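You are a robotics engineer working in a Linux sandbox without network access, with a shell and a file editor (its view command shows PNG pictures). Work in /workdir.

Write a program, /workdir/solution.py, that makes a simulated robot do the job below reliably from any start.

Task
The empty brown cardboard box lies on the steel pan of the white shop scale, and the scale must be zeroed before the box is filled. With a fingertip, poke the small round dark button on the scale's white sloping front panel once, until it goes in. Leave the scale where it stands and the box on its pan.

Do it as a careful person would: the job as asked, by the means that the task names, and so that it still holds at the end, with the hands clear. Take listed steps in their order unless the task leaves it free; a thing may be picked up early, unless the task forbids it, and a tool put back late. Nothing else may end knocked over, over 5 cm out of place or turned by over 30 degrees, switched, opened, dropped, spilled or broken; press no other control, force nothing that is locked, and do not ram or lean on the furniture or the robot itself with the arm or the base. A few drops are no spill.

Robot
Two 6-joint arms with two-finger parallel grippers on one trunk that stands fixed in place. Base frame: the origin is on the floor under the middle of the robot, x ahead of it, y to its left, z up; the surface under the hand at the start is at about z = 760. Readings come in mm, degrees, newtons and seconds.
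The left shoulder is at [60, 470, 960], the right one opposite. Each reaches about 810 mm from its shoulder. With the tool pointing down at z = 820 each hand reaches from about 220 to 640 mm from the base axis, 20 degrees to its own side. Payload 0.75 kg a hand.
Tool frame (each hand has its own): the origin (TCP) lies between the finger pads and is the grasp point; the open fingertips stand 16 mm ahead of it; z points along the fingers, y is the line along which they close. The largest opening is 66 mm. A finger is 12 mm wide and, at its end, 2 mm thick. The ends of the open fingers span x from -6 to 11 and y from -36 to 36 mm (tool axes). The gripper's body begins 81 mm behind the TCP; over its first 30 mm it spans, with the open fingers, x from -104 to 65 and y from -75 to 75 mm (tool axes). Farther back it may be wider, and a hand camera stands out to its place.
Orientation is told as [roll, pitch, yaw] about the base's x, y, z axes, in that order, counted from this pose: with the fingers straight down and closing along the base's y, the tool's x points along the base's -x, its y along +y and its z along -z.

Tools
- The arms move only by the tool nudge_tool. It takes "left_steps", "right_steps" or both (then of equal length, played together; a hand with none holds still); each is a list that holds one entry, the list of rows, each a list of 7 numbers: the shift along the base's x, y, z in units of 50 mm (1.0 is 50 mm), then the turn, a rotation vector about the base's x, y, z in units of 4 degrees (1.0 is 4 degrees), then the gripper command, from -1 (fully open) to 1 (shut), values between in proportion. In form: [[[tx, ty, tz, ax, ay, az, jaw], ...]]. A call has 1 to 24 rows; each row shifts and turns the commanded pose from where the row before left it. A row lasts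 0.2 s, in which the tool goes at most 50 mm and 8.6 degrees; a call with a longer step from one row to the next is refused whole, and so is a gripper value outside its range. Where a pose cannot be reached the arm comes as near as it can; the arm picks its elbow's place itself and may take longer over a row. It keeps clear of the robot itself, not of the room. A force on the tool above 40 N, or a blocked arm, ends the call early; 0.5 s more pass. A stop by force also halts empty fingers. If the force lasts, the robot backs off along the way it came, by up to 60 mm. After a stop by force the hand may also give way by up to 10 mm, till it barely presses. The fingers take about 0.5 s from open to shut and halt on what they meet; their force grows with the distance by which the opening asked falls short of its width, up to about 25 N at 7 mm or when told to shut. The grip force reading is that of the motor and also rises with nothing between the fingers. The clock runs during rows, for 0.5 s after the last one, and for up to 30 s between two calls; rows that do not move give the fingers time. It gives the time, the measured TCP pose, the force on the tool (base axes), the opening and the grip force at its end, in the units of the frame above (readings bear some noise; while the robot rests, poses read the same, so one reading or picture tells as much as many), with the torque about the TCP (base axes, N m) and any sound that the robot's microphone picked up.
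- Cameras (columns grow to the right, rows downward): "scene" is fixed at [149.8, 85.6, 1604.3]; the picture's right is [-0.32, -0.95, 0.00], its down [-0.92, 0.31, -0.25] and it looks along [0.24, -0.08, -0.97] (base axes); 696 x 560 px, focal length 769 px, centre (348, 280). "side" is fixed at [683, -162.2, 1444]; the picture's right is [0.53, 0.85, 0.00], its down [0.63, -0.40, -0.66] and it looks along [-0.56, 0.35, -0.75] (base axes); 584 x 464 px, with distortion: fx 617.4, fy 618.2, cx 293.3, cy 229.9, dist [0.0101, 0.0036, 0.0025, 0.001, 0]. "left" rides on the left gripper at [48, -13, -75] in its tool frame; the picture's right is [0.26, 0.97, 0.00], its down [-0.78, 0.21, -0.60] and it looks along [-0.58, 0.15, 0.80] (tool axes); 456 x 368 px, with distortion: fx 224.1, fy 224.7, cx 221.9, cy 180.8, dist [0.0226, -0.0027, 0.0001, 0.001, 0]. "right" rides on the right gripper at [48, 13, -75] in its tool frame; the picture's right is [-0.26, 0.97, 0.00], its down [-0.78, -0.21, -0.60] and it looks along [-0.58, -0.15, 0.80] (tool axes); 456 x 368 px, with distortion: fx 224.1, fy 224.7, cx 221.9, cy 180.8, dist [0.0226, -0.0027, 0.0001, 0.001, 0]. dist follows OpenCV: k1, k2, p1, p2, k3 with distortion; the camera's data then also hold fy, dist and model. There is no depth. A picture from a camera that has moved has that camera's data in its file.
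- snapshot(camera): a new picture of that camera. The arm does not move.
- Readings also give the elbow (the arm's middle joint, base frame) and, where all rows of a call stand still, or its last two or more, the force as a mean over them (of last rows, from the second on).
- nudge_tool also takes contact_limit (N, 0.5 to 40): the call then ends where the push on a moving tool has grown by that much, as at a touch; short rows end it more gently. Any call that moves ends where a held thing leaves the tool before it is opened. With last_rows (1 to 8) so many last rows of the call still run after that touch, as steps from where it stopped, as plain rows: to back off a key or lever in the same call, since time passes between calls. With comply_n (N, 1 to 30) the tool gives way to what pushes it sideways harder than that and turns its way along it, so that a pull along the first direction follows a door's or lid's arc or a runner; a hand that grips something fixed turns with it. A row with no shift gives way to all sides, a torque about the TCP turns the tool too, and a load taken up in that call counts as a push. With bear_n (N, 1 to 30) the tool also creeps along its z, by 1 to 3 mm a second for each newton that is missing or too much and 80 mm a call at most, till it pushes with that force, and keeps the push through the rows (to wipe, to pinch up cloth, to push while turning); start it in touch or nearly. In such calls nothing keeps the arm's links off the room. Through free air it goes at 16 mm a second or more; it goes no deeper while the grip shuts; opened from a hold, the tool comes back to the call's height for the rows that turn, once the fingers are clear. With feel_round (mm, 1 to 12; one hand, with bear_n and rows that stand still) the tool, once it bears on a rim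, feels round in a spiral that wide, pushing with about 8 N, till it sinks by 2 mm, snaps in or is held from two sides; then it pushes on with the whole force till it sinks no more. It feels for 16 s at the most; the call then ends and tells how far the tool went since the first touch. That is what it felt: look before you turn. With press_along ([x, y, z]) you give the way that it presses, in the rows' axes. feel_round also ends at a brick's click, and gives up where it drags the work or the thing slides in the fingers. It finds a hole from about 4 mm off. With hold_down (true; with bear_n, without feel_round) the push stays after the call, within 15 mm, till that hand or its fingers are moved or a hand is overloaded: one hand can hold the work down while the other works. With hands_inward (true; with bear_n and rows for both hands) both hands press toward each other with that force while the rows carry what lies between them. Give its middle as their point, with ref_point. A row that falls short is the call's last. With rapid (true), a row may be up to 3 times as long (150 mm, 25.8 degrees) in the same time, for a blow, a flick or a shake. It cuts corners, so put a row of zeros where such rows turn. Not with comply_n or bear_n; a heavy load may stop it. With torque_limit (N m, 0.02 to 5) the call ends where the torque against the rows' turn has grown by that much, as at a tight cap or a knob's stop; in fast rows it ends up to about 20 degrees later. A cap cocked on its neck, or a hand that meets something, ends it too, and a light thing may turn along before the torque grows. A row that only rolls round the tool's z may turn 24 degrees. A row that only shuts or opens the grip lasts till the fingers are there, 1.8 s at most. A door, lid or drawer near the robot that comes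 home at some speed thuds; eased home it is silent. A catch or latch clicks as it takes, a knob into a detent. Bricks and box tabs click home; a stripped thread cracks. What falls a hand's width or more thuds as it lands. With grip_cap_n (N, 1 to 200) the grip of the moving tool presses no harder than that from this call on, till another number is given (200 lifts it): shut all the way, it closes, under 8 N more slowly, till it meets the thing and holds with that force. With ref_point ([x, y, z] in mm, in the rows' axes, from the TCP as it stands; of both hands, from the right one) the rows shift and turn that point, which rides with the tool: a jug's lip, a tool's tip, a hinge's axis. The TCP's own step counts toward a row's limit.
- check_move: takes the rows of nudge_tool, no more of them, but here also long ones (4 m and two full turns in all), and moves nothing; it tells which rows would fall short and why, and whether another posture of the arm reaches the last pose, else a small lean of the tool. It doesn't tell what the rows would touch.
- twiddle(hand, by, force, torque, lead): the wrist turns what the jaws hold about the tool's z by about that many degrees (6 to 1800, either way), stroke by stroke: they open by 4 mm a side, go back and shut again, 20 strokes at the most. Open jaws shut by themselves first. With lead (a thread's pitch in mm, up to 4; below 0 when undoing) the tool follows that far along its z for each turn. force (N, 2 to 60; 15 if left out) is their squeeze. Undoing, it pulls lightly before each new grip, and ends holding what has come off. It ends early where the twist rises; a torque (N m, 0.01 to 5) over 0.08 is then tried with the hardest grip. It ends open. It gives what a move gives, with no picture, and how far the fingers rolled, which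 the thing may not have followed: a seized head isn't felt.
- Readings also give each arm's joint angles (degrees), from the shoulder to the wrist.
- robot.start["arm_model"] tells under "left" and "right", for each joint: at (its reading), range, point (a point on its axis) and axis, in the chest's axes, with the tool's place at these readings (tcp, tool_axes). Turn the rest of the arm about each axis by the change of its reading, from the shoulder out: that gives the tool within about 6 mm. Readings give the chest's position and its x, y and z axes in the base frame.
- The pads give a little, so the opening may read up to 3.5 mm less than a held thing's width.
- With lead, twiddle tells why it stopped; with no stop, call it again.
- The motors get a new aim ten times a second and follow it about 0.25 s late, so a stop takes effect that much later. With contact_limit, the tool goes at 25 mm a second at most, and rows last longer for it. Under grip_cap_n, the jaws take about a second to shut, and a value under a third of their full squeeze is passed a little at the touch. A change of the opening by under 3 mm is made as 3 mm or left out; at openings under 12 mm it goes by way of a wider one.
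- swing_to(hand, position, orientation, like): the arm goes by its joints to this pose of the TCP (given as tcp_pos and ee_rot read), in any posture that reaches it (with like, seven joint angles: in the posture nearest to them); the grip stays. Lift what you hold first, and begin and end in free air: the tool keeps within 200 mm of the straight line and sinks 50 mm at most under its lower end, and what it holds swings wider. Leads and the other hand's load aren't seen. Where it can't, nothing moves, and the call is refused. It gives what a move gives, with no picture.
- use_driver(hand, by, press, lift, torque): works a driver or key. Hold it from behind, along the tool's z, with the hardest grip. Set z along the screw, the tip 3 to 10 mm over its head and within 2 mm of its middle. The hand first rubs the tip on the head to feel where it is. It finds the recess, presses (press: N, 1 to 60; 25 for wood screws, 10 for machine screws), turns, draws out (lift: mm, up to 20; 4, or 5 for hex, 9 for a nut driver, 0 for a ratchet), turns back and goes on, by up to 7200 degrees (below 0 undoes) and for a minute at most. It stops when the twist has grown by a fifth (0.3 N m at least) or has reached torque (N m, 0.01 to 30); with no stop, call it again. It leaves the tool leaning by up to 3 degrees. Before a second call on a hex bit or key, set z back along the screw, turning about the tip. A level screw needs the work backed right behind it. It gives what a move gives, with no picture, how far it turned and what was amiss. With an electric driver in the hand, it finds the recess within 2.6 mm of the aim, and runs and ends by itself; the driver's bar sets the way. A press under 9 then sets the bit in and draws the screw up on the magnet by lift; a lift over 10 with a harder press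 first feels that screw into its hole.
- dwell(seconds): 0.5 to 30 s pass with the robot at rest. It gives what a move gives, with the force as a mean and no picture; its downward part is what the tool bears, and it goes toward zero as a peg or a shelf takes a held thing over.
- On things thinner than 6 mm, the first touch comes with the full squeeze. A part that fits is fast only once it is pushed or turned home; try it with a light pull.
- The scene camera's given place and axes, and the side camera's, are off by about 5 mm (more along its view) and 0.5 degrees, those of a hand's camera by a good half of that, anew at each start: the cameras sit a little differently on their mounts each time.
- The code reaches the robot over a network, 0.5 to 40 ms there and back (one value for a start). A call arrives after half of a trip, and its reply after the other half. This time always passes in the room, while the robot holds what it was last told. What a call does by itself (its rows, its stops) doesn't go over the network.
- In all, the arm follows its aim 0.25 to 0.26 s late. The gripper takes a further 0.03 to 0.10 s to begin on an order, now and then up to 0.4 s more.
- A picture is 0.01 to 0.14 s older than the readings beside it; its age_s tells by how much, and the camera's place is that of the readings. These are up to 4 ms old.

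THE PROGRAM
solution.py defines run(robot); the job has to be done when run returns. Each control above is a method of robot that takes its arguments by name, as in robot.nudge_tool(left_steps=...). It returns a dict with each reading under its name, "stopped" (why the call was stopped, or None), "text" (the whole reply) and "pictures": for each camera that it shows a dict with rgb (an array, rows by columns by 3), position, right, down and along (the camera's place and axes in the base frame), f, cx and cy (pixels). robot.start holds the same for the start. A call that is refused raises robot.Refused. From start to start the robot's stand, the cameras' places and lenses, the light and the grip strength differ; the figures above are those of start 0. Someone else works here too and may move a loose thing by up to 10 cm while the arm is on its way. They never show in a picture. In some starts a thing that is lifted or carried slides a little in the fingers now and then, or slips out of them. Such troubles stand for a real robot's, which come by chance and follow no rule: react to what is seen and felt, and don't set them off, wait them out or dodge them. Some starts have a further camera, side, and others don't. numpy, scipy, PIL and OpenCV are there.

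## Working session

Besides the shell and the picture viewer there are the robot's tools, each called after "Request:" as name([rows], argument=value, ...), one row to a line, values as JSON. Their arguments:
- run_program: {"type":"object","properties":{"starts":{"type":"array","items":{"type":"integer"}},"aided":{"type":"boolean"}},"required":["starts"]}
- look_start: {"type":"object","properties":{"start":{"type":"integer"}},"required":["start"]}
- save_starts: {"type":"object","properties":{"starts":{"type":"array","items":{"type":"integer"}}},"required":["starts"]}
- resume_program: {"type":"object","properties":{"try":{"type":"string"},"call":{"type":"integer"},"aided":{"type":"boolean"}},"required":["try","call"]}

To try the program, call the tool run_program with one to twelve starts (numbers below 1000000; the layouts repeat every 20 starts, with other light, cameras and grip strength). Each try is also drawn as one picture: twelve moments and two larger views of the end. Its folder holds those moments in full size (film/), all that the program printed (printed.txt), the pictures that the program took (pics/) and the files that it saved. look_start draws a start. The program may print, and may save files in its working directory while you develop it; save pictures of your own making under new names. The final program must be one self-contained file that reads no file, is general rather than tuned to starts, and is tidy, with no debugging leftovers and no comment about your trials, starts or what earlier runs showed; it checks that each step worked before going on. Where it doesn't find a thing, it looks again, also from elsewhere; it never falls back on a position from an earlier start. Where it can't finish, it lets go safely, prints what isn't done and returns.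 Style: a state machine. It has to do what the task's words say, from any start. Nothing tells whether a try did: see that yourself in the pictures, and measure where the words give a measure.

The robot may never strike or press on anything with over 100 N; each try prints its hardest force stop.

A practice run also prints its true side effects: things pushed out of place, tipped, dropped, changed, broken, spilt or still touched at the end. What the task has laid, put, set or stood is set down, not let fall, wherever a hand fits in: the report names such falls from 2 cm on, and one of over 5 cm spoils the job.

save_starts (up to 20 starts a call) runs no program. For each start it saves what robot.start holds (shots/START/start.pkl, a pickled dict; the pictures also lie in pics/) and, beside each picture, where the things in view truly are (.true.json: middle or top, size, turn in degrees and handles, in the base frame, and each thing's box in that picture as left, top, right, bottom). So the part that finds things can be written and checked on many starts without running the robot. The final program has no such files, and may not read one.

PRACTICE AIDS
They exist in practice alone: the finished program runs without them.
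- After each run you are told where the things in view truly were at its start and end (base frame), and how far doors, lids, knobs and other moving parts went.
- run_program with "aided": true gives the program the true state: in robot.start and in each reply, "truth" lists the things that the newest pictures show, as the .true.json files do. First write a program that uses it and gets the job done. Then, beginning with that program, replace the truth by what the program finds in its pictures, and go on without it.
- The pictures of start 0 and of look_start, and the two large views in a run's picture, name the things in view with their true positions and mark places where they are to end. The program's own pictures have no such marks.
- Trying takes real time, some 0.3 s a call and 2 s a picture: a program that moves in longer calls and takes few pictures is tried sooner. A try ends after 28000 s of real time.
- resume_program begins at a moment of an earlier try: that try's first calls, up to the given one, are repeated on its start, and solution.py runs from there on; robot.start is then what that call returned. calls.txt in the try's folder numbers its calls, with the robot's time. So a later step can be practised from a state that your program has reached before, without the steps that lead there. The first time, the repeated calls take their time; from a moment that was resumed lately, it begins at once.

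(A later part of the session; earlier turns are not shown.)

View /workdir/v/scene.png

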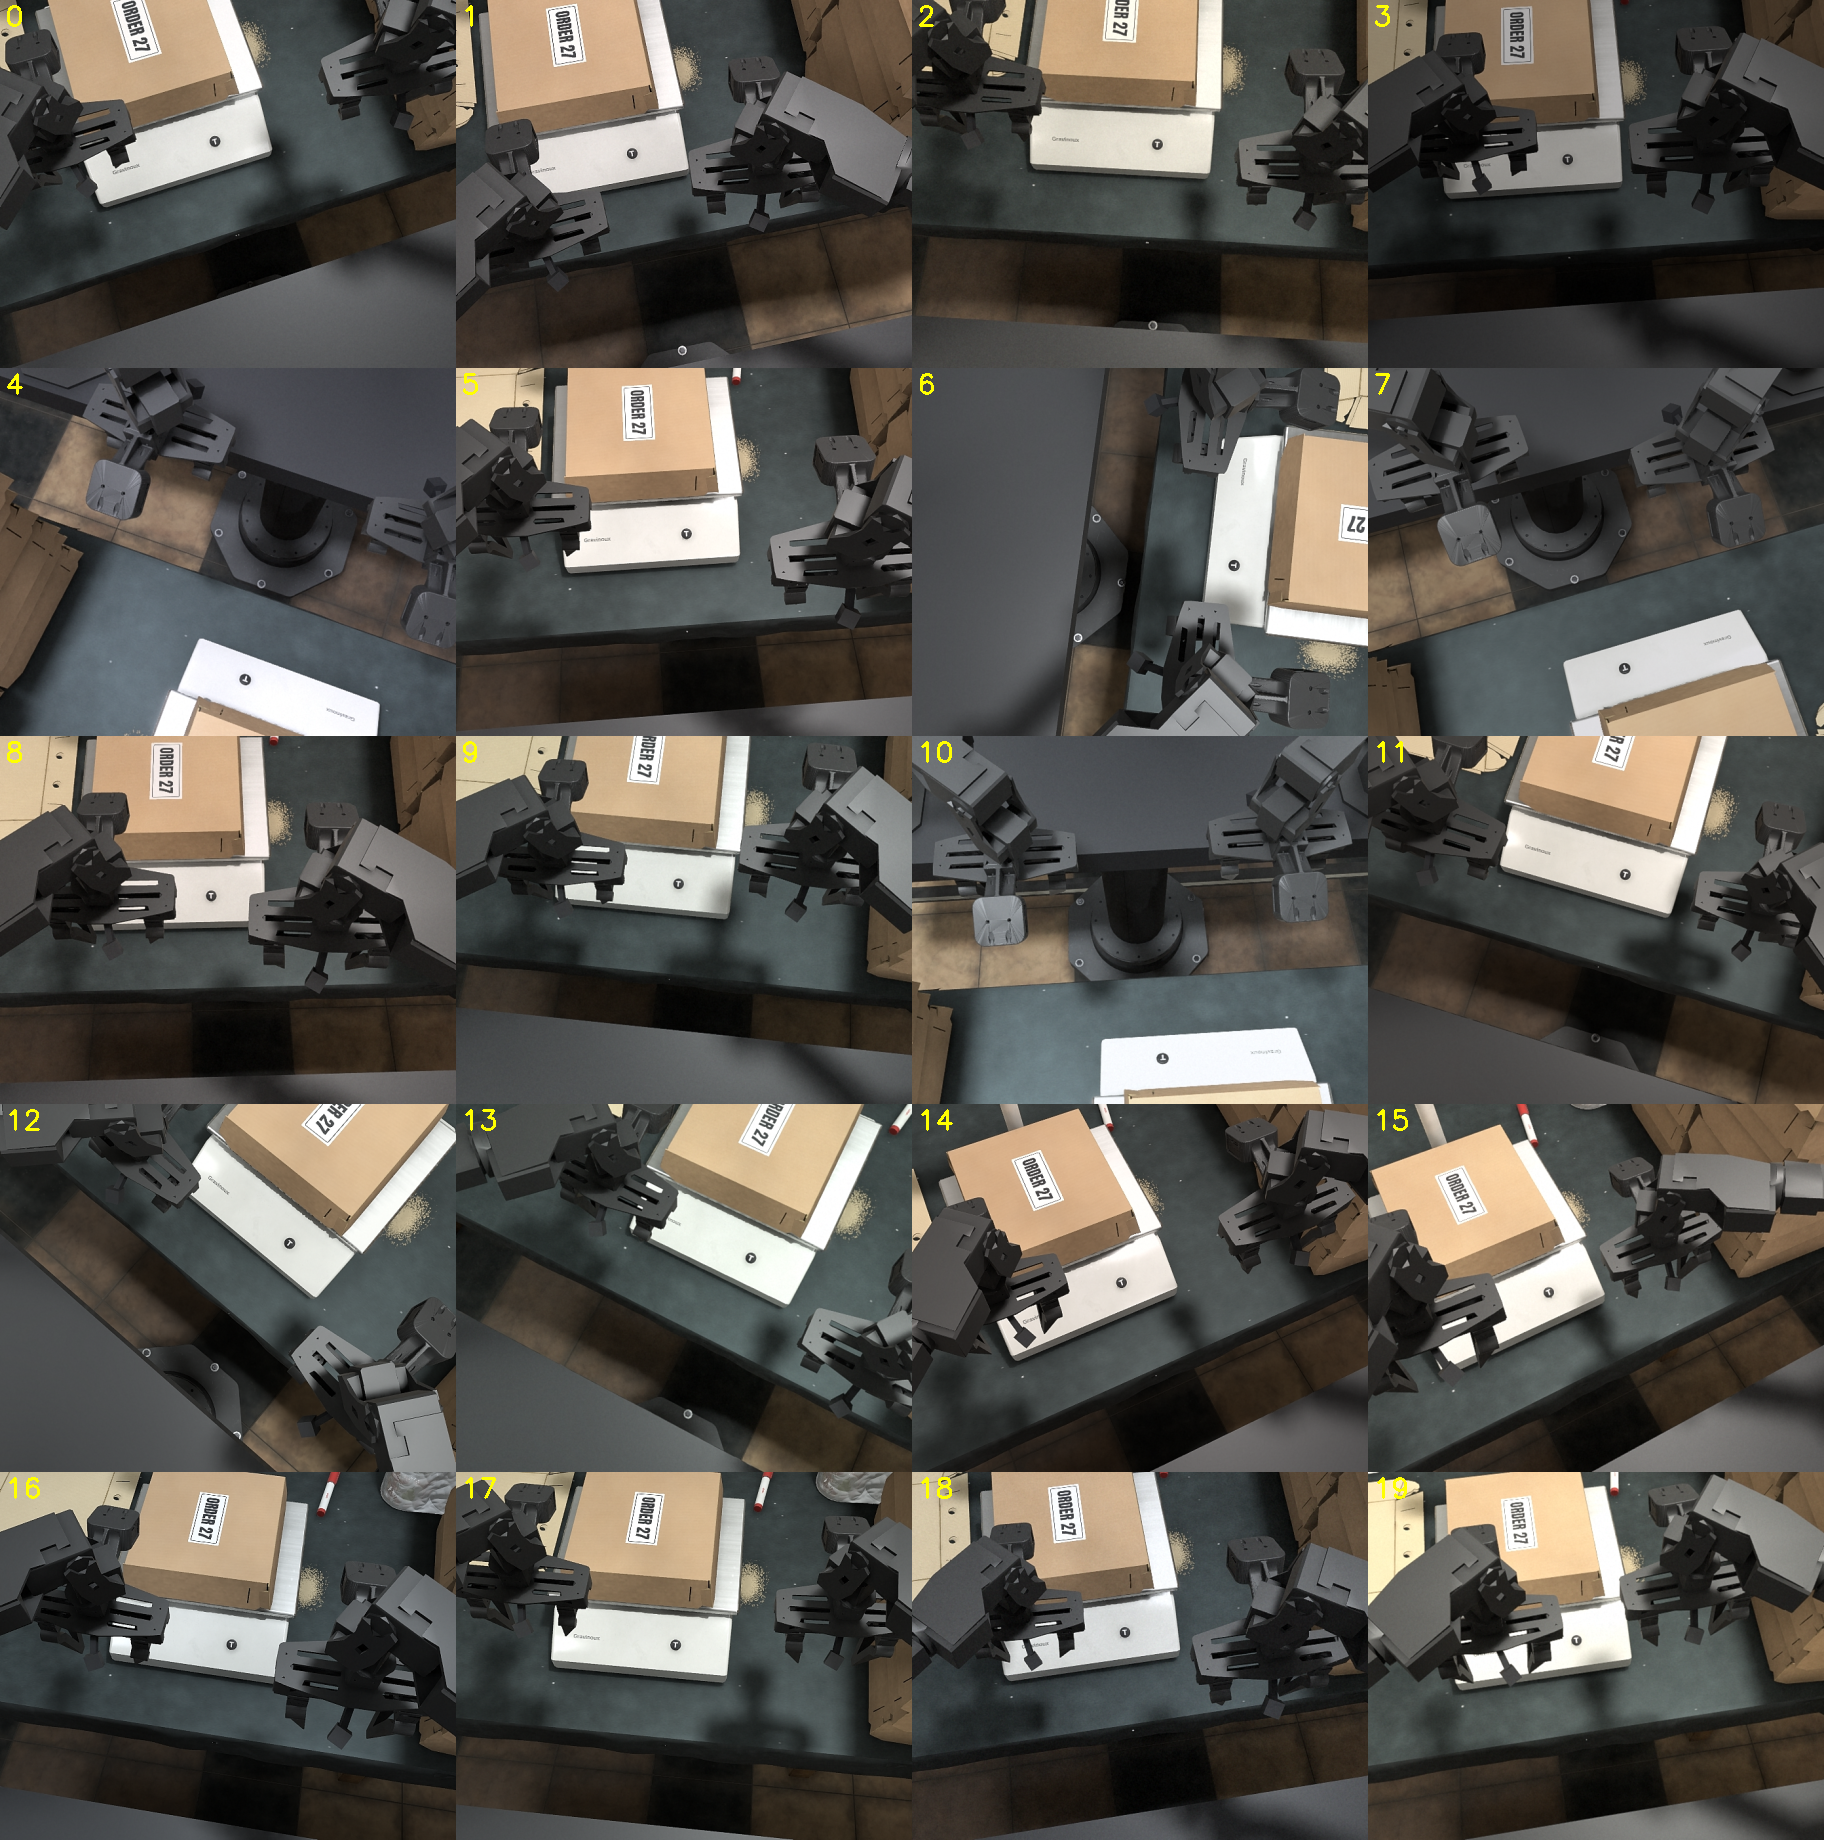

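View /workdir/v/side.png

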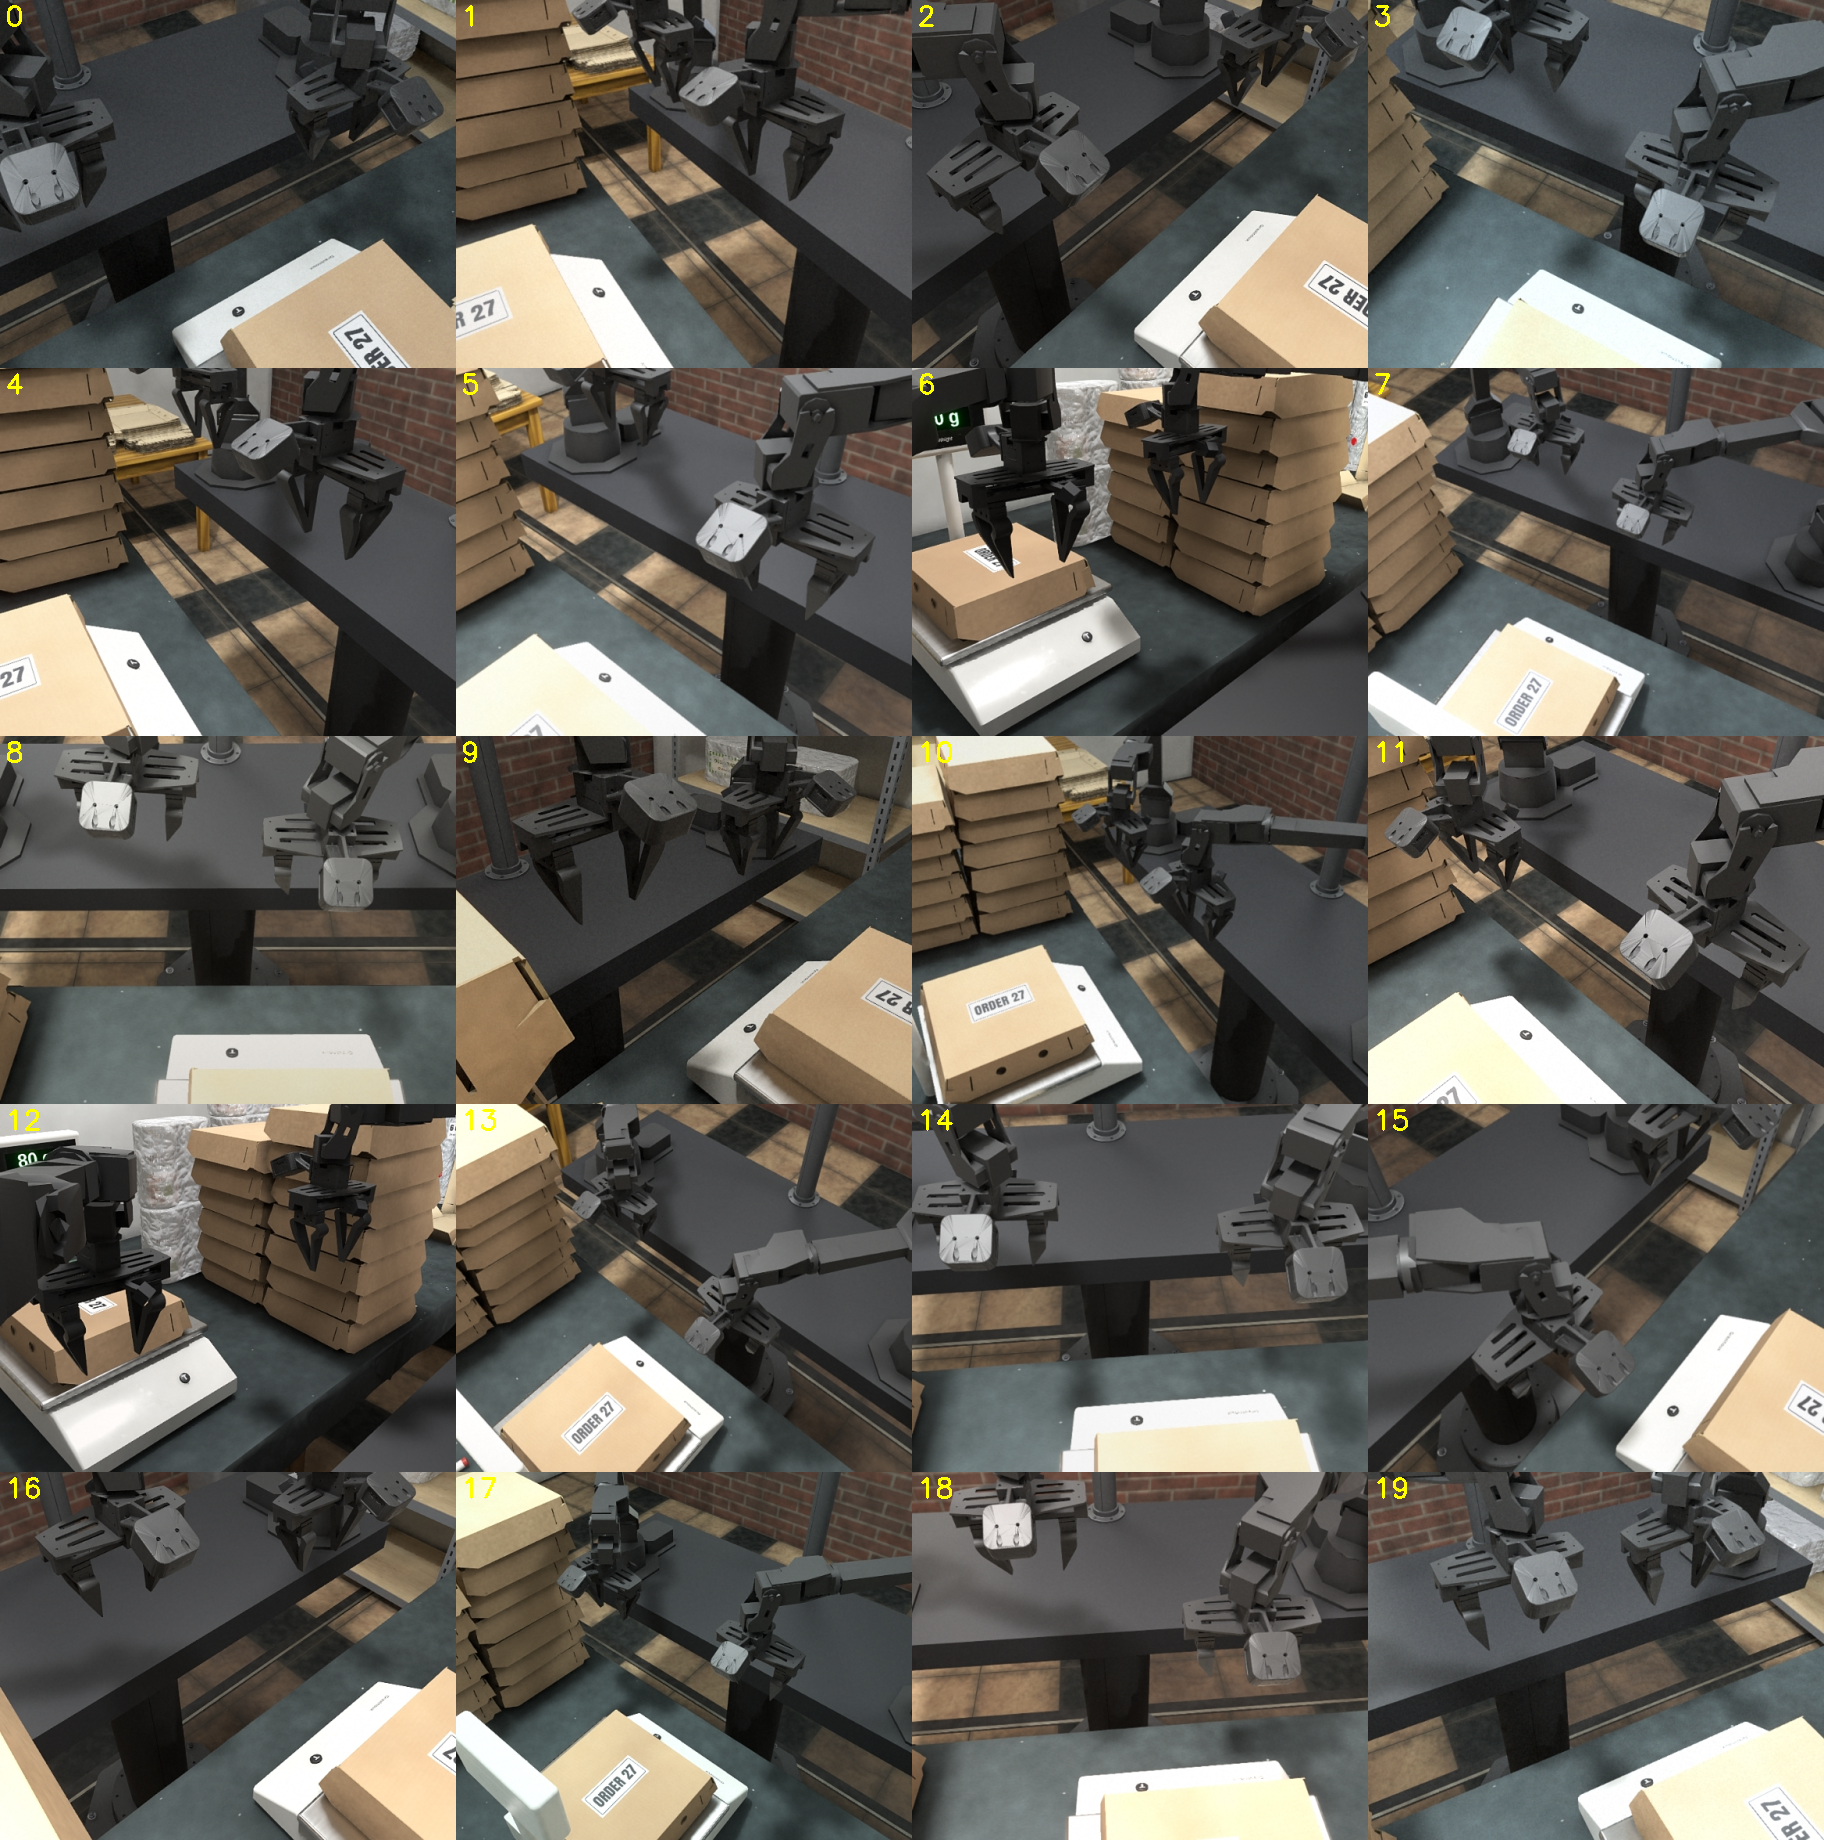

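View /workdir/v/left.png

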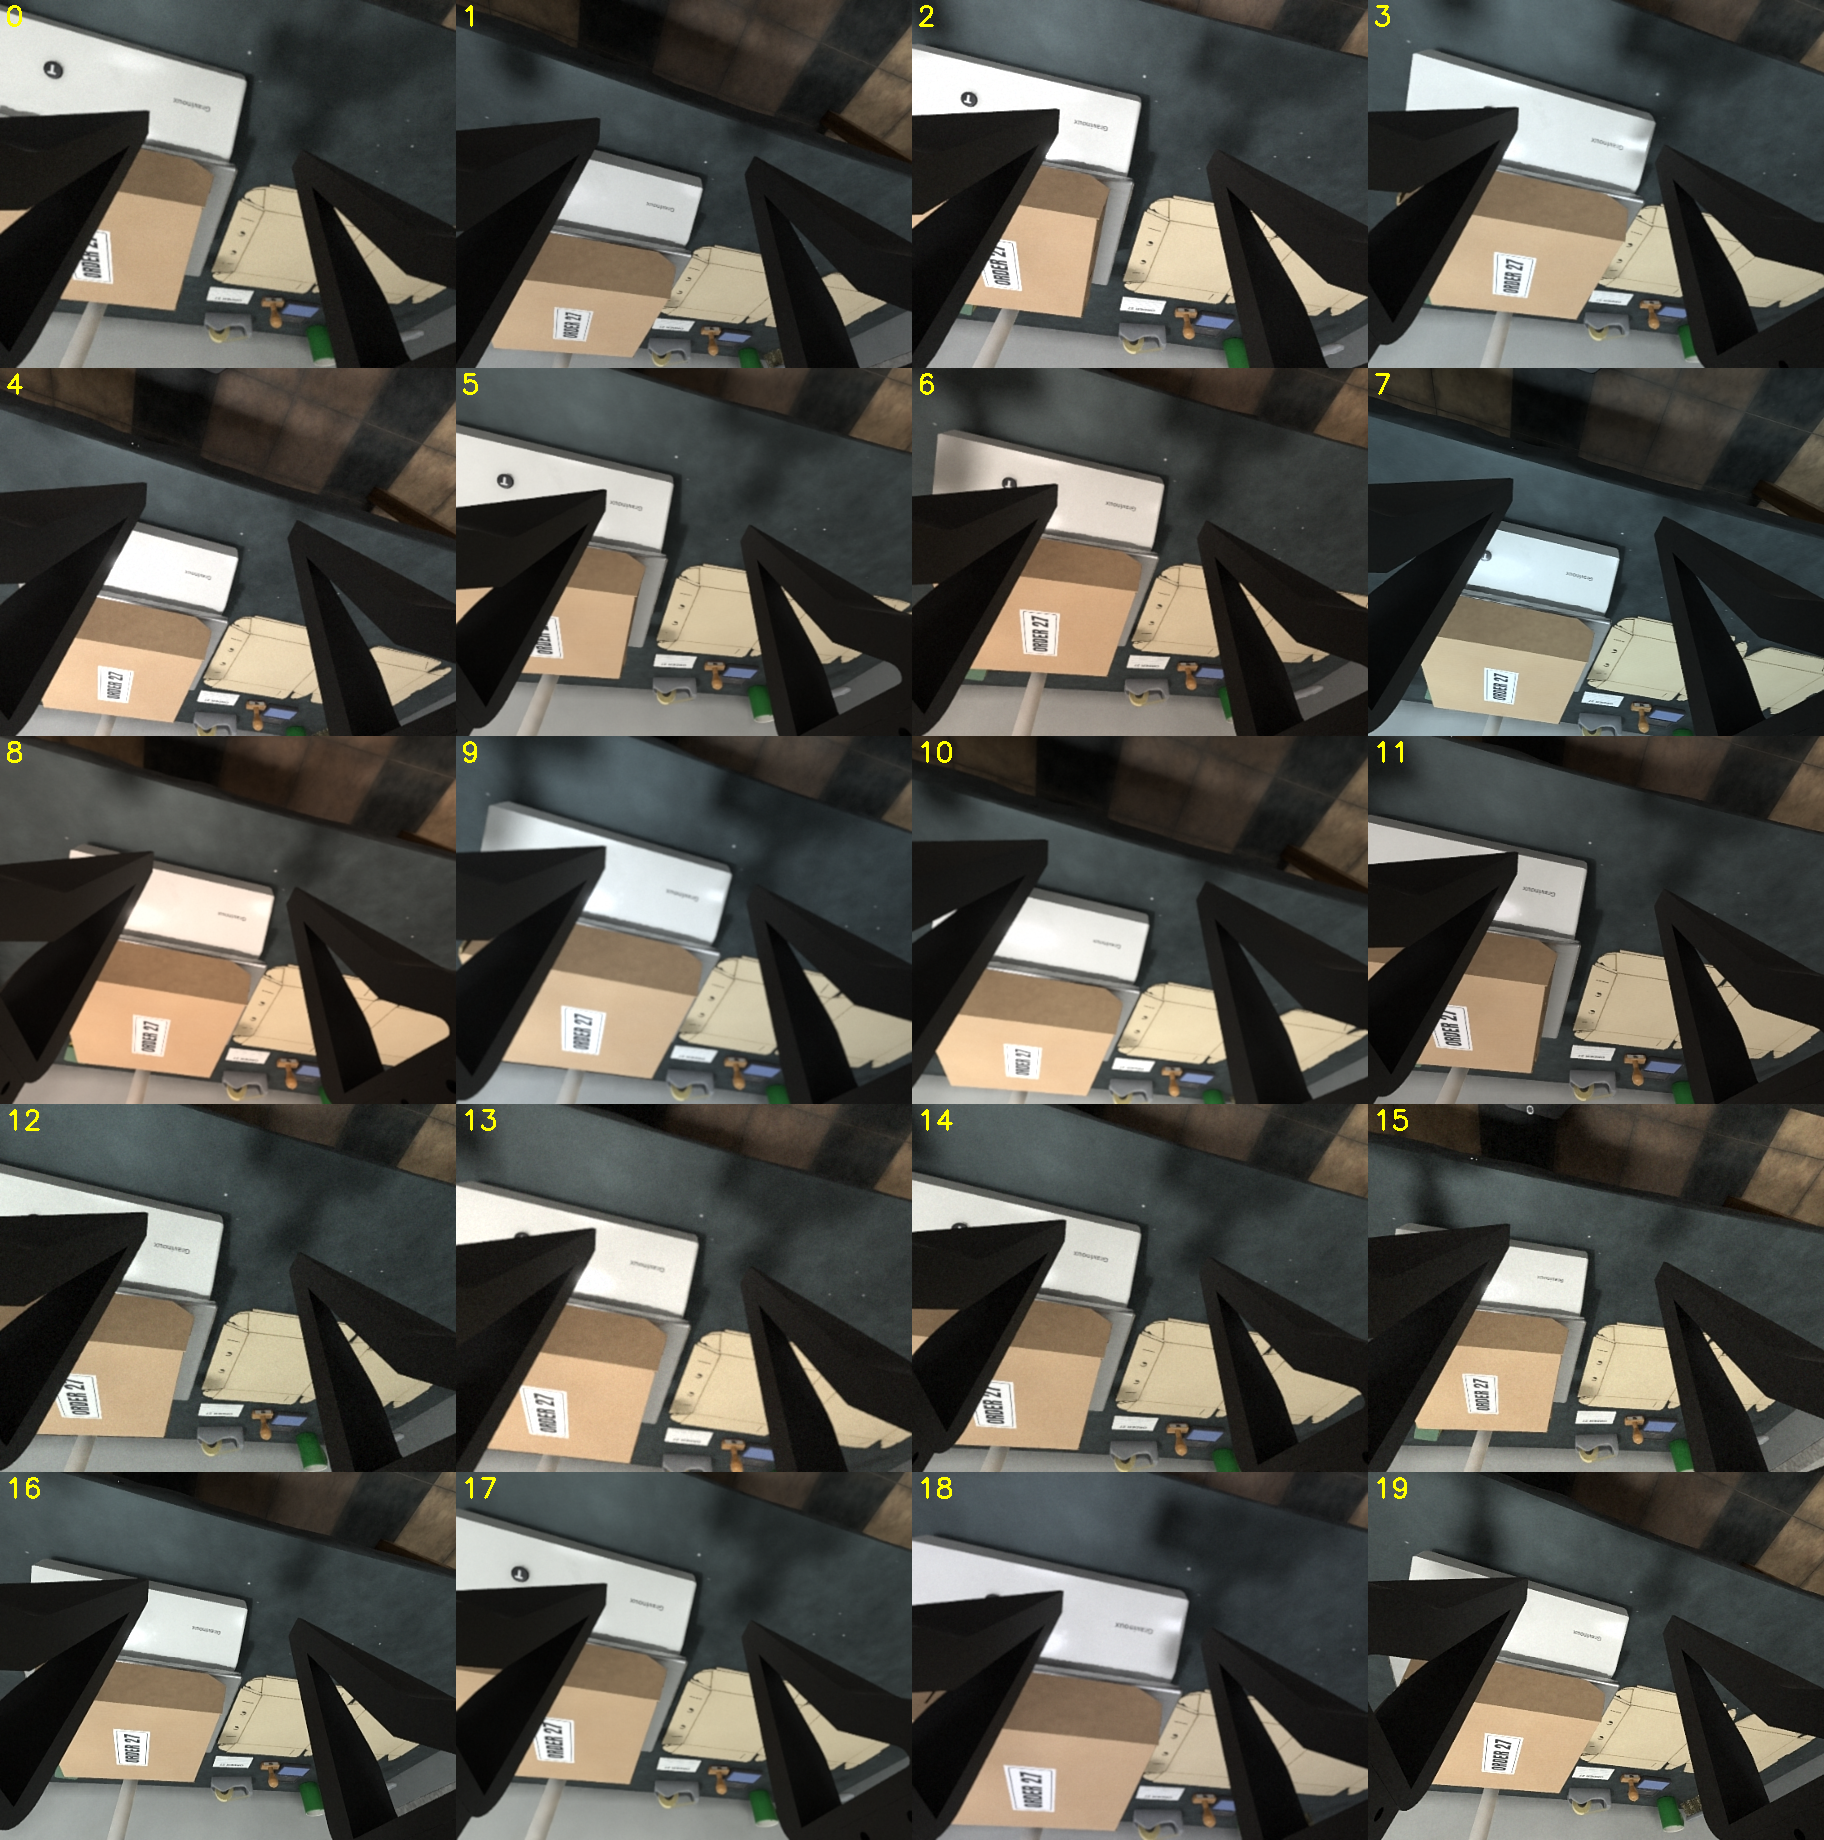

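```bash
cd /workdir; cat > solution.py <<'E'
import numpy as np, pickle
from scipy.spatial.transform import Rotation as Ro
R0=np.diag([-1.,1,-1])
def pose(r,h): return np.array(r[h+'_tcp_pos']), Ro.from_euler('xyz',r[h+'_ee_rot'],degrees=True).as_matrix()@R0
def rows(dp,dr,jaw,step=40,ast=7):
    n=int(max(1,np.ceil(np.linalg.norm(dp)/step),np.ceil(np.linalg.norm(dr)/ast)))
    return [[list(map(float,[*(dp/n/50),*(dr/n/4),jaw])) for _ in range(n)]]
def run(robot):
    log=[]
    st={'r':robot.start}
    def rec(tag,r):
        st['r']=r; log.append((tag,r))
        print('==',tag,r['t'],r['left_tcp_pos'],r['left_ee_rot'],r['left_force'],r['left_opening'],r['stopped'],list(r.get('pictures',{})))
    def snap(tag,c):
        r=robot.snapshot(camera=c); log.append((tag,r))
    def go(tag,h,p,eul,jaw,**k):
        p0,Rm=pose(st['r'],h)
        Rt=Ro.from_euler('xyz',eul,degrees=True).as_matrix()@R0
        dr=Ro.from_matrix(Rt@Rm.T).as_rotvec(degrees=True)
        rec(tag+str(np.round(p,1)),robot.nudge_tool(**{h+'_steps':rows(np.array(p)-p0,dr,jaw)},**k))
    b=[t for t in robot.start['truth'] if 'tare' in t['name']][0] if isinstance(robot.start['truth'],list) else None
    B=np.array(b['handles'][0]);ax=np.array(b['axis']);ax/=np.linalg.norm(ax)
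    go('park','right',[250,-220,1080],[0,0,0],-1)
    print(st['r']['text'])
    go('disp','left',[B[0]-30,80,1060],[0,-55,0],-1); snap('disp','left')
    for d in (120,80,50,30):
        go('d%d'%d,'left',B-ax*(16+d),[0,-31,0],-1 if d>100 else 1); snap('d%d'%d,'left')
    for k in range(2):
        go('d20','left',B-ax*(16+20),[0,-31,0],1); snap('d20','left')
    snap('s','scene');snap('s','side')
    for k in range(8):
        rec('push',robot.nudge_tool(left_steps=rows(ax*4,np.zeros(3),1,step=2),contact_limit=6))
        print(st['r']['text'], [t for t in st['r'].get('truth',[]) if 'tare' in t['name']])
        snap('push','left')
        if st['r']['stopped']: break
    snap('s','scene');snap('s','side')
    rec('back',robot.nudge_tool(left_steps=rows(-ax*100,np.zeros(3),1)))
    print(st['r']['text'])
    go('disp','left',[B[0]-30,80,1060],[0,-55,0],-1); snap('disp','left')
    pickle.dump(log,open('log.pkl','wb'))
E
```

```text
(no output)
```

Request:
run_program(starts=[6], aided=true)

```text
start 6: the program ran to its end; ended at 18 s after 36 calls; force stops 0; side effects: none; picture: runs/002_start6/film.png
truly, at the start (base frame, mm): shop scale tare button middle [416.0, 20.0, 824.0], slid to -0.0 (shut 0.0, open 2.0); box lid middle [590.0, 84.0, 913.0], turned to -0.0 degrees (shut 0.0, open 98.0); order box middle [590.0, 80.0, 894.0], turned -90.0 degrees; takeaway box middle [412.0, -434.0, 1111.0], turned 176.0 degrees; box lid middle [416.0, -434.0, 1129.0], turned to -0.0 degrees (shut 0.0, open 98.0); takeaway box middle [413.0, -427.0, 1175.0], turned 177.0 degrees; shop scale middle [570.0, 80.0, 970.0], turned -90.0 degrees; box lid middle [420.0, -453.0, 1001.0], turned to -0.0 degrees (shut 0.0, open 98.0); box lid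 middle [418.0, -458.0, 1065.0], turned to -0.0 degrees (shut 0.0, open 98.0); box lid middle [417.0, -427.0, 1194.0], turned to -0.0 degrees (shut 0.0, open 98.0); box lid middle [419.0, -444.0, 936.0], turned to -0.0 degrees (shut 0.0, open 98.0); takeaway box middle [414.0, -458.0, 1046.0], turned 177.0 degrees; takeaway box middle [416.0, -453.0, 982.0], turned 176.0 degrees; takeaway box middle [415.0, -444.0, 918.0], turned 177.0 degrees; box lid middle [420.0, -453.0, 872.0], turned to -0.0 degrees (shut 0.0, open 98.0); takeaway box middle [416.0, -453.0, 853.0], turned 178.0 degrees
truly, at the end (base frame, mm): shop scale tare button middle [416.0, 20.0, 824.0], slid to -0.0 (shut 0.0, open 2.0); box lid middle [590.0, 84.0, 913.0], turned to -0.0 degrees (shut 0.0, open 98.0); box lid middle [416.0, -434.0, 1129.0], turned to -0.0 degrees (shut 0.0, open 98.0); takeaway box middle [412.0, -434.0, 1111.0], turned 176.0 degrees; takeaway box middle [413.0, -427.0, 1175.0], turned 177.0 degrees; box lid middle [417.0, -427.0, 1194.0], turned to -0.0 degrees (shut 0.0, open 98.0); box lid middle [418.0, -458.0, 1065.0], turned to -0.0 degrees (shut 0.0, open 98.0); box lid middle [420.0, -453.0, 1001.0], turned to -0.0 degrees (shut 0.0, open 98.0); shop scale middle [570.0, 80.0, 970.0], turned -90.0 degrees; takeaway box middle [414.0, -458.0, 1046.0], turned 177.0 degrees; box lid middle [419.0, -444.0, 936.0], turned to -0.0 degrees (shut 0.0, open 98.0); takeaway box middle [416.0, -453.0, 982.0], turned 176.0 degrees; takeaway box middle [415.0, -444.0, 918.0], turned 177.0 degrees; box lid middle [420.0, -453.0, 872.0], turned to -0.0 degrees (shut 0.0, open 98.0); box lid middle [422.0, -446.0, 808.0], turned to -0.0 degrees (shut 0.0, open 98.0); lid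 right corner tab middle [583.0, 318.0, 763.0], turned to 0.0 degrees (shut 85.0, open 0.0)
truly, parts that move: shop scale tare button slides from 0 (shut) to 2 (open) mm: -0 at the start, -0 to 2 on the way, -0 at the end; box lid turns from 0 (shut) to 98 (open) degrees: -0 at the start, -0 to -0 on the way, -0 at the end; box lid turns from 0 (shut) to 98 (open) degrees: -0 at the start, -0 to -0 on the way, -0 at the end; box lid turns from 0 (shut) to 98 (open) degrees: -0 at the start, -0 to -0 on the way, -0 at the end; box lid turns from 0 (shut) to 98 (open) degrees: -0 at the start, -0 to -0 on the way, -0 at the end; box lid turns from 0 (shut) to 98 (open) degrees: -0 at the start, -0 to -0 on the way, -0 at the end; box lid turns from 0 (shut) to 98 (open) degrees: -0 at the start, -0 to -0 on the way, -0 at the end; box lid turns from 0 (shut) to 98 (open) degrees: -0 at the start, -0 to -0 on the way, -0 at the end
, 0.0, 0.0001], [0.0, 1.0, -0.0001], [-0.0001, 0.0001, 1.0]]
heard: click [{'name': 'shop scale tare button', 'centre': [417.0, 20.0, 823.0], 'handles': [[417.0, 20.0, 824.0]], 'moves': 'slides', 'axis': [0.51, 0.0, -0.86], 'now': 2.0, 'shut_open': [0.0, 2.0]}]
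== push 15.6 [409.1, 18.0, 838.9] [0.0, -31.0, 0.0] [-3.8, 7.4, -0.4] 0.0 stopped in row 2 (left hand): the force on the tool changed by as much as was asked; the commanded pose now lies on the row's line, as far along as the tool got []
t: 15.6
left_tcp_pos: [409.1, 18.0, 838.9]
left_ee_rot: [0.0, -31.0, 0.0]
left_force: [-3.8, 7.4, -0.4]
left_wrist_torque: [-0.36, 0.01, -0.07]
left_opening: 0.0
left_gripper_force: 24.6
left_joint angles: [61.4, 42.1, 0.0, 74.0, -34.3, 53.2, 79.8]
left_elbow: [177.0, 254.0, 1143.2]
right_tcp_pos: [251.3, -217.9, 1081.4]
right_ee_rot: [-0.3, 0.4, 0.2]
right_force: [-2.3, -3.7, -4.5]
right_wrist_torque: [0.28, -0.21, 0.02]
right_opening: 66.0
right_gripper_force: 0.1
right_joint angles: [52.7, -7.8, 0.0, 94.8, 0.1, 93.5, 52.5]
right_elbow: [71.0, -454.9, 1265.0]
left joints allow a turn about the tool's z of: [250.0, -90.0]
chest position: [0.0, 0.1, 960.1]
chest axes: [[1.0, 0.0, 0.0], [0.0, 1.0, 0.0], [0.0, 0.0, 1.0]]
stopped in row 2 (left hand): the force on the tool changed by as much as was asked; the commanded pose now lies on the row's line, as far along as the tool got [{'name': 'shop scale tare button', 'centre': [417.0, 20.0, 823.0], 'handles': [[417.0, 20.0, 824.0]], 'moves': 'slides', 'axis': [0.51, 0.0, -0.86], 'now': 1.9, 'shut_open': [0.0, 2.0]}]
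== back 16.7 [358.8, 16.1, 910.7] [1.4, -30.7, -0.7] [5.9, -11.3, -3.6] 0.0 None []
t: 16.7
left_tcp_pos: [358.8, 16.1, 910.7]
left_ee_rot: [1.4, -30.7, -0.7]
left_force: [5.9, -11.3, -3.6]
left_wrist_torque: [-0.18, -0.18, -0.12]
left_opening: 0.0
left_gripper_force: 24.1
left_joint angles: [66.7, 33.2, 0.0, 75.5, -32.2, 63.2, 79.2]
left_elbow: [144.9, 272.9, 1179.1]
right_tcp_pos: [251.3, -217.8, 1081.5]
right_ee_rot: [-0.3, 0.3, 0.2]
right_force: [-2.9, -3.2, -3.5]
right_wrist_torque: [0.27, -0.17, -0.02]
right_opening: 66.0
right_gripper_force: 0.0
right_joint angles: [52.7, -7.8, 0.0, 94.8, 0.1, 93.5, 52.5]
right_elbow: [71.0, -454.9, 1265.0]
left joints allow a turn about the tool's z of: [250.0, -90.0]
chest position: [0.0, 0.1, 960.1]
chest axes: [[1.0, 0.0, 0.0], [0.0, 1.0, 0.0], [0.0, 0.0, 1.0]]
== disp[ 386.   80. 1060.] 18.2 [385.8, 74.2, 1066.7] [-0.2, -54.6, -1.2] [7.7, -15.5, 1.2] 66.0 None []
```

```bash
cd /workdir; ls runs runs/002_start6 runs/002_start6/pics; grep -E '^==|heard|^left_force|stopped' runs/002_start6/printed.txt | cut -c1-260; grep -o "'now': [0-9.-]*" runs/002_start6/printed.txt | tr '\n' ' '; cat runs/002_start6/calls.txt | cut -c1-150 | head -8
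```

```text
runs:
002_start6

runs/002_start6:
calls.txt
film
film.png
log.pkl
pics
printed.txt
solution.py

runs/002_start6/pics:
000_left.json
000_left.png
000_right.json
000_right.png
000_scene.json
000_scene.png
000_side.json
000_side.png
003_left.json
003_left.png
005_left.json
005_left.png
008_left.json
008_left.png
010_left.json
010_left.png
012_left.json
012_left.png
014_left.json
014_left.png
016_left.json
016_left.png
017_scene.json
017_scene.png
018_side.json
018_side.png
020_left.json
020_left.png
022_left.json
022_left.png
024_left.json
024_left.png
026_left.json
026_left.png
028_left.json
028_left.png
031_left.json
031_left.png
033_left.json
033_left.png
034_scene.json
034_scene.png
035_side.json
035_side.png
038_left.json
038_left.png
== park[ 250 -220 1080] 1.4 [319.5, 153.4, 1046.6] [0.6, 0.3, -0.1] [-2.2, 2.3, -2.5] 66.0 None []
left_force: [-2.2, 2.3, -2.5]
== disp[ 386.   80. 1060.] 3.5 [384.9, 81.2, 1064.4] [-0.7, -54.8, 0.3] [1.1, -1.4, 5.1] 66.0 None []
== d120[346.6  20.  943. ] 4.8 [346.0, 21.6, 940.0] [0.6, -31.8, -0.6] [-7.2, 16.5, -1.7] 66.0 None []
== d80[367.   20.  908.6] 6.0 [365.5, 19.9, 907.5] [0.4, -30.5, -0.3] [-7.2, 15.8, 1.1] 0.0 None []
== d50[382.3  20.  882.8] 6.7 [381.3, 19.3, 885.1] [-0.2, -31.0, 0.0] [-4.2, 8.9, 3.2] 0.0 None []
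== d30[392.5  20.  865.6] 7.5 [392.0, 21.2, 863.3] [0.0, -30.8, 0.3] [-8.1, 16.1, 1.5] 0.0 None []
== d20[397.6  20.  857. ] 8.2 [397.0, 21.3, 856.2] [0.1, -31.0, 0.0] [-9.3, 14.6, 1.5] 0.0 None []
== d20[397.6  20.  857. ] 8.9 [398.7, 18.5, 857.4] [-0.2, -31.2, -0.1] [-8.3, 17.2, 0.7] 0.0 None []
== push 9.8 [401.0, 19.5, 853.9] [-0.1, -31.1, 0.1] [-8.3, 14.0, 3.0] 0.0 None []
left_force: [-8.3, 14.0, 3.0]
== push 10.8 [402.2, 18.7, 851.0] [-0.2, -31.1, 0.1] [-6.8, 11.6, 3.7] 0.0 None []
left_force: [-6.8, 11.6, 3.7]
== push 11.7 [403.8, 19.3, 847.4] [-0.1, -31.0, 0.1] [-7.5, 13.5, 3.1] 0.0 None []
left_force: [-7.5, 13.5, 3.1]
== push 12.6 [406.0, 18.8, 843.7] [-0.1, -30.9, 0.2] [-8.8, 15.1, 3.1] 0.0 None []
left_force: [-8.8, 15.1, 3.1]
== push 13.5 [408.1, 18.6, 840.2] [-0.1, -31.0, 0.2] [-9.4, 15.3, 3.8] 0.0 None []
left_force: [-9.4, 15.3, 3.8]
== push 14.4 [409.2, 18.1, 838.8] [-0.2, -31.0, 0.2] [-10.3, 14.8, 5.3] 0.0 None []
left_force: [-10.3, 14.8, 5.3]
heard: click [{'name': 'shop scale tare button', 'centre': [417.0, 20.0, 823.0], 'handles': [[417.0, 20.0, 824.0]], 'moves': 'slides', 'axis': [0.51, 0.0, -0.86], 'now': 2.0, 'shut_open': [0.0, 2.0]}]
== push 15.6 [409.1, 18.0, 838.9] [0.0, -31.0, 0.0] [-3.8, 7.4, -0.4] 0.0 stopped in row 2 (left hand): the force on the tool changed by as much as was asked; the commanded pose now lies on the row's line, as far along as the tool got []
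left_force: [-3.8, 7.4, -0.4]
stopped in row 2 (left hand): the force on the tool changed by as much as was asked; the commanded pose now lies on the row's line, as far along as the tool got [{'name': 'shop scale tare button', 'centre': [417.0, 20.0, 823.0], 'handles': [[417.0, 20.0, 824.0
== back 16.7 [358.8, 16.1, 910.7] [1.4, -30.7, -0.7] [5.9, -11.3, -3.6] 0.0 None []
left_force: [5.9, -11.3, -3.6]
== disp[ 386.   80. 1060.] 18.2 [385.8, 74.2, 1066.7] [-0.2, -54.6, -1.2] [7.7, -15.5, 1.2] 66.0 None []
'now': -0.0 'now': -0.0 'now': -0.0 'now': -0.0 'now': 0.3 'now': 2.0 'now': 1.9 1 1.4 s nudge_tool
2 3.5 s nudge_tool
3 3.5 s snapshot
4 4.8 s nudge_tool
5 4.8 s snapshot
6 6.0 s nudge_tool
7 6.0 s snapshot
8 6.7 s nudge_tool
```

View /workdir/runs/002_start6/film.png

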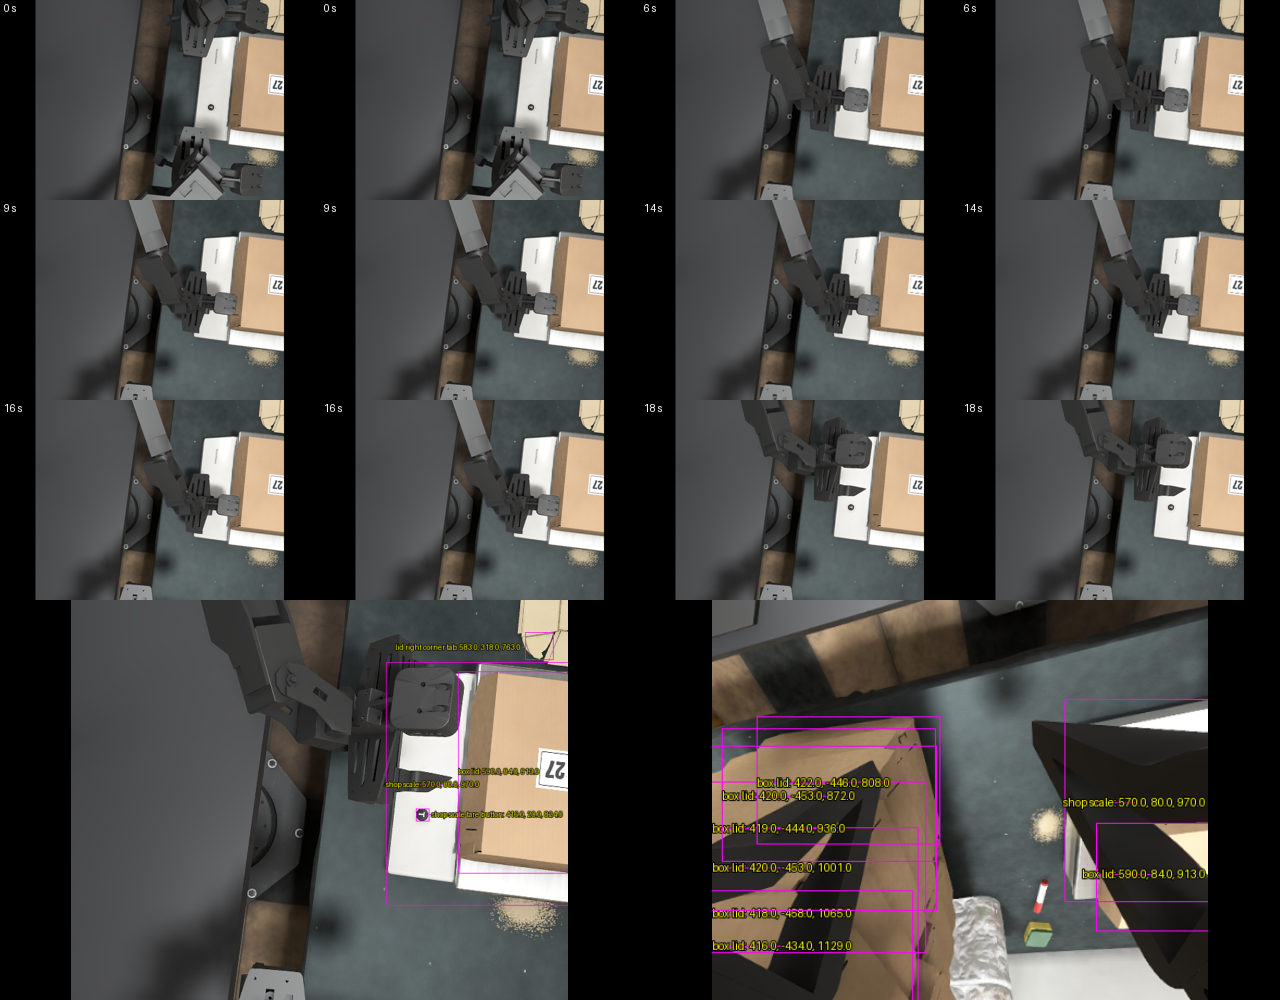

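```bash
cd /workdir; cat > m2.py <<'E'
import sys,cv2,numpy as np,os
out=sys.argv[1];nc=int(sys.argv[2]);ims=[]
for f in sys.argv[3:]:
    im=cv2.resize(cv2.imread(f),(456,368),interpolation=cv2.INTER_AREA)
    cv2.putText(im,'/'.join(f.split('/')[-3::2]),(5,15),0,0.5,(0,255,255),1);ims.append(im)
while len(ims)%nc: ims.append(np.zeros_like(ims[0]))
cv2.imwrite(out,np.vstack([np.hstack(ims[i:i+nc]) for i in range(0,len(ims),nc)]))
E
P=runs/002_start6/pics; python3 m2.py v/a.png 4 $P/003_left.png $P/005_left.png $P/008_left.png $P/010_left.png $P/012_left.png $P/016_left.png $P/024_left.png $P/028_left.png $P/031_left.png $P/018_side.png $P/035_side.png $P/038_left.png; tail -45 runs/002_start6/printed.txt | head -3 | cut -c1-200; cat $P/038_left.json
```

```text
heard: click [{'name': 'shop scale tare button', 'centre': [417.0, 20.0, 823.0], 'handles': [[417.0, 20.0, 824.0]], 'moves': 'slides', 'axis': [0.51, 0.0, -0.86], 'now': 2.0, 'shut_open': [0.0, 2.0]}]
== push 15.6 [409.1, 18.0, 838.9] [0.0, -31.0, 0.0] [-3.8, 7.4, -0.4] 0.0 stopped in row 2 (left hand): the force on the tool changed by as much as was asked; the commanded pose now lies on the row's 
t: 15.6
{"position": [296.1, 63.5, 1070.4], "right": [-0.1249, 0.9694, -0.2112], "down": [-0.0331, 0.2086, 0.9774], "along": [0.9916, 0.1291, 0.006], "f": 224.1, "cx": 221.9, "cy": 180.8, "fy": 224.7, "dist": [0.0226, -0.0027, 0.0001, 0.001, 0], "model": "radial", "age_s": 0.117}
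```

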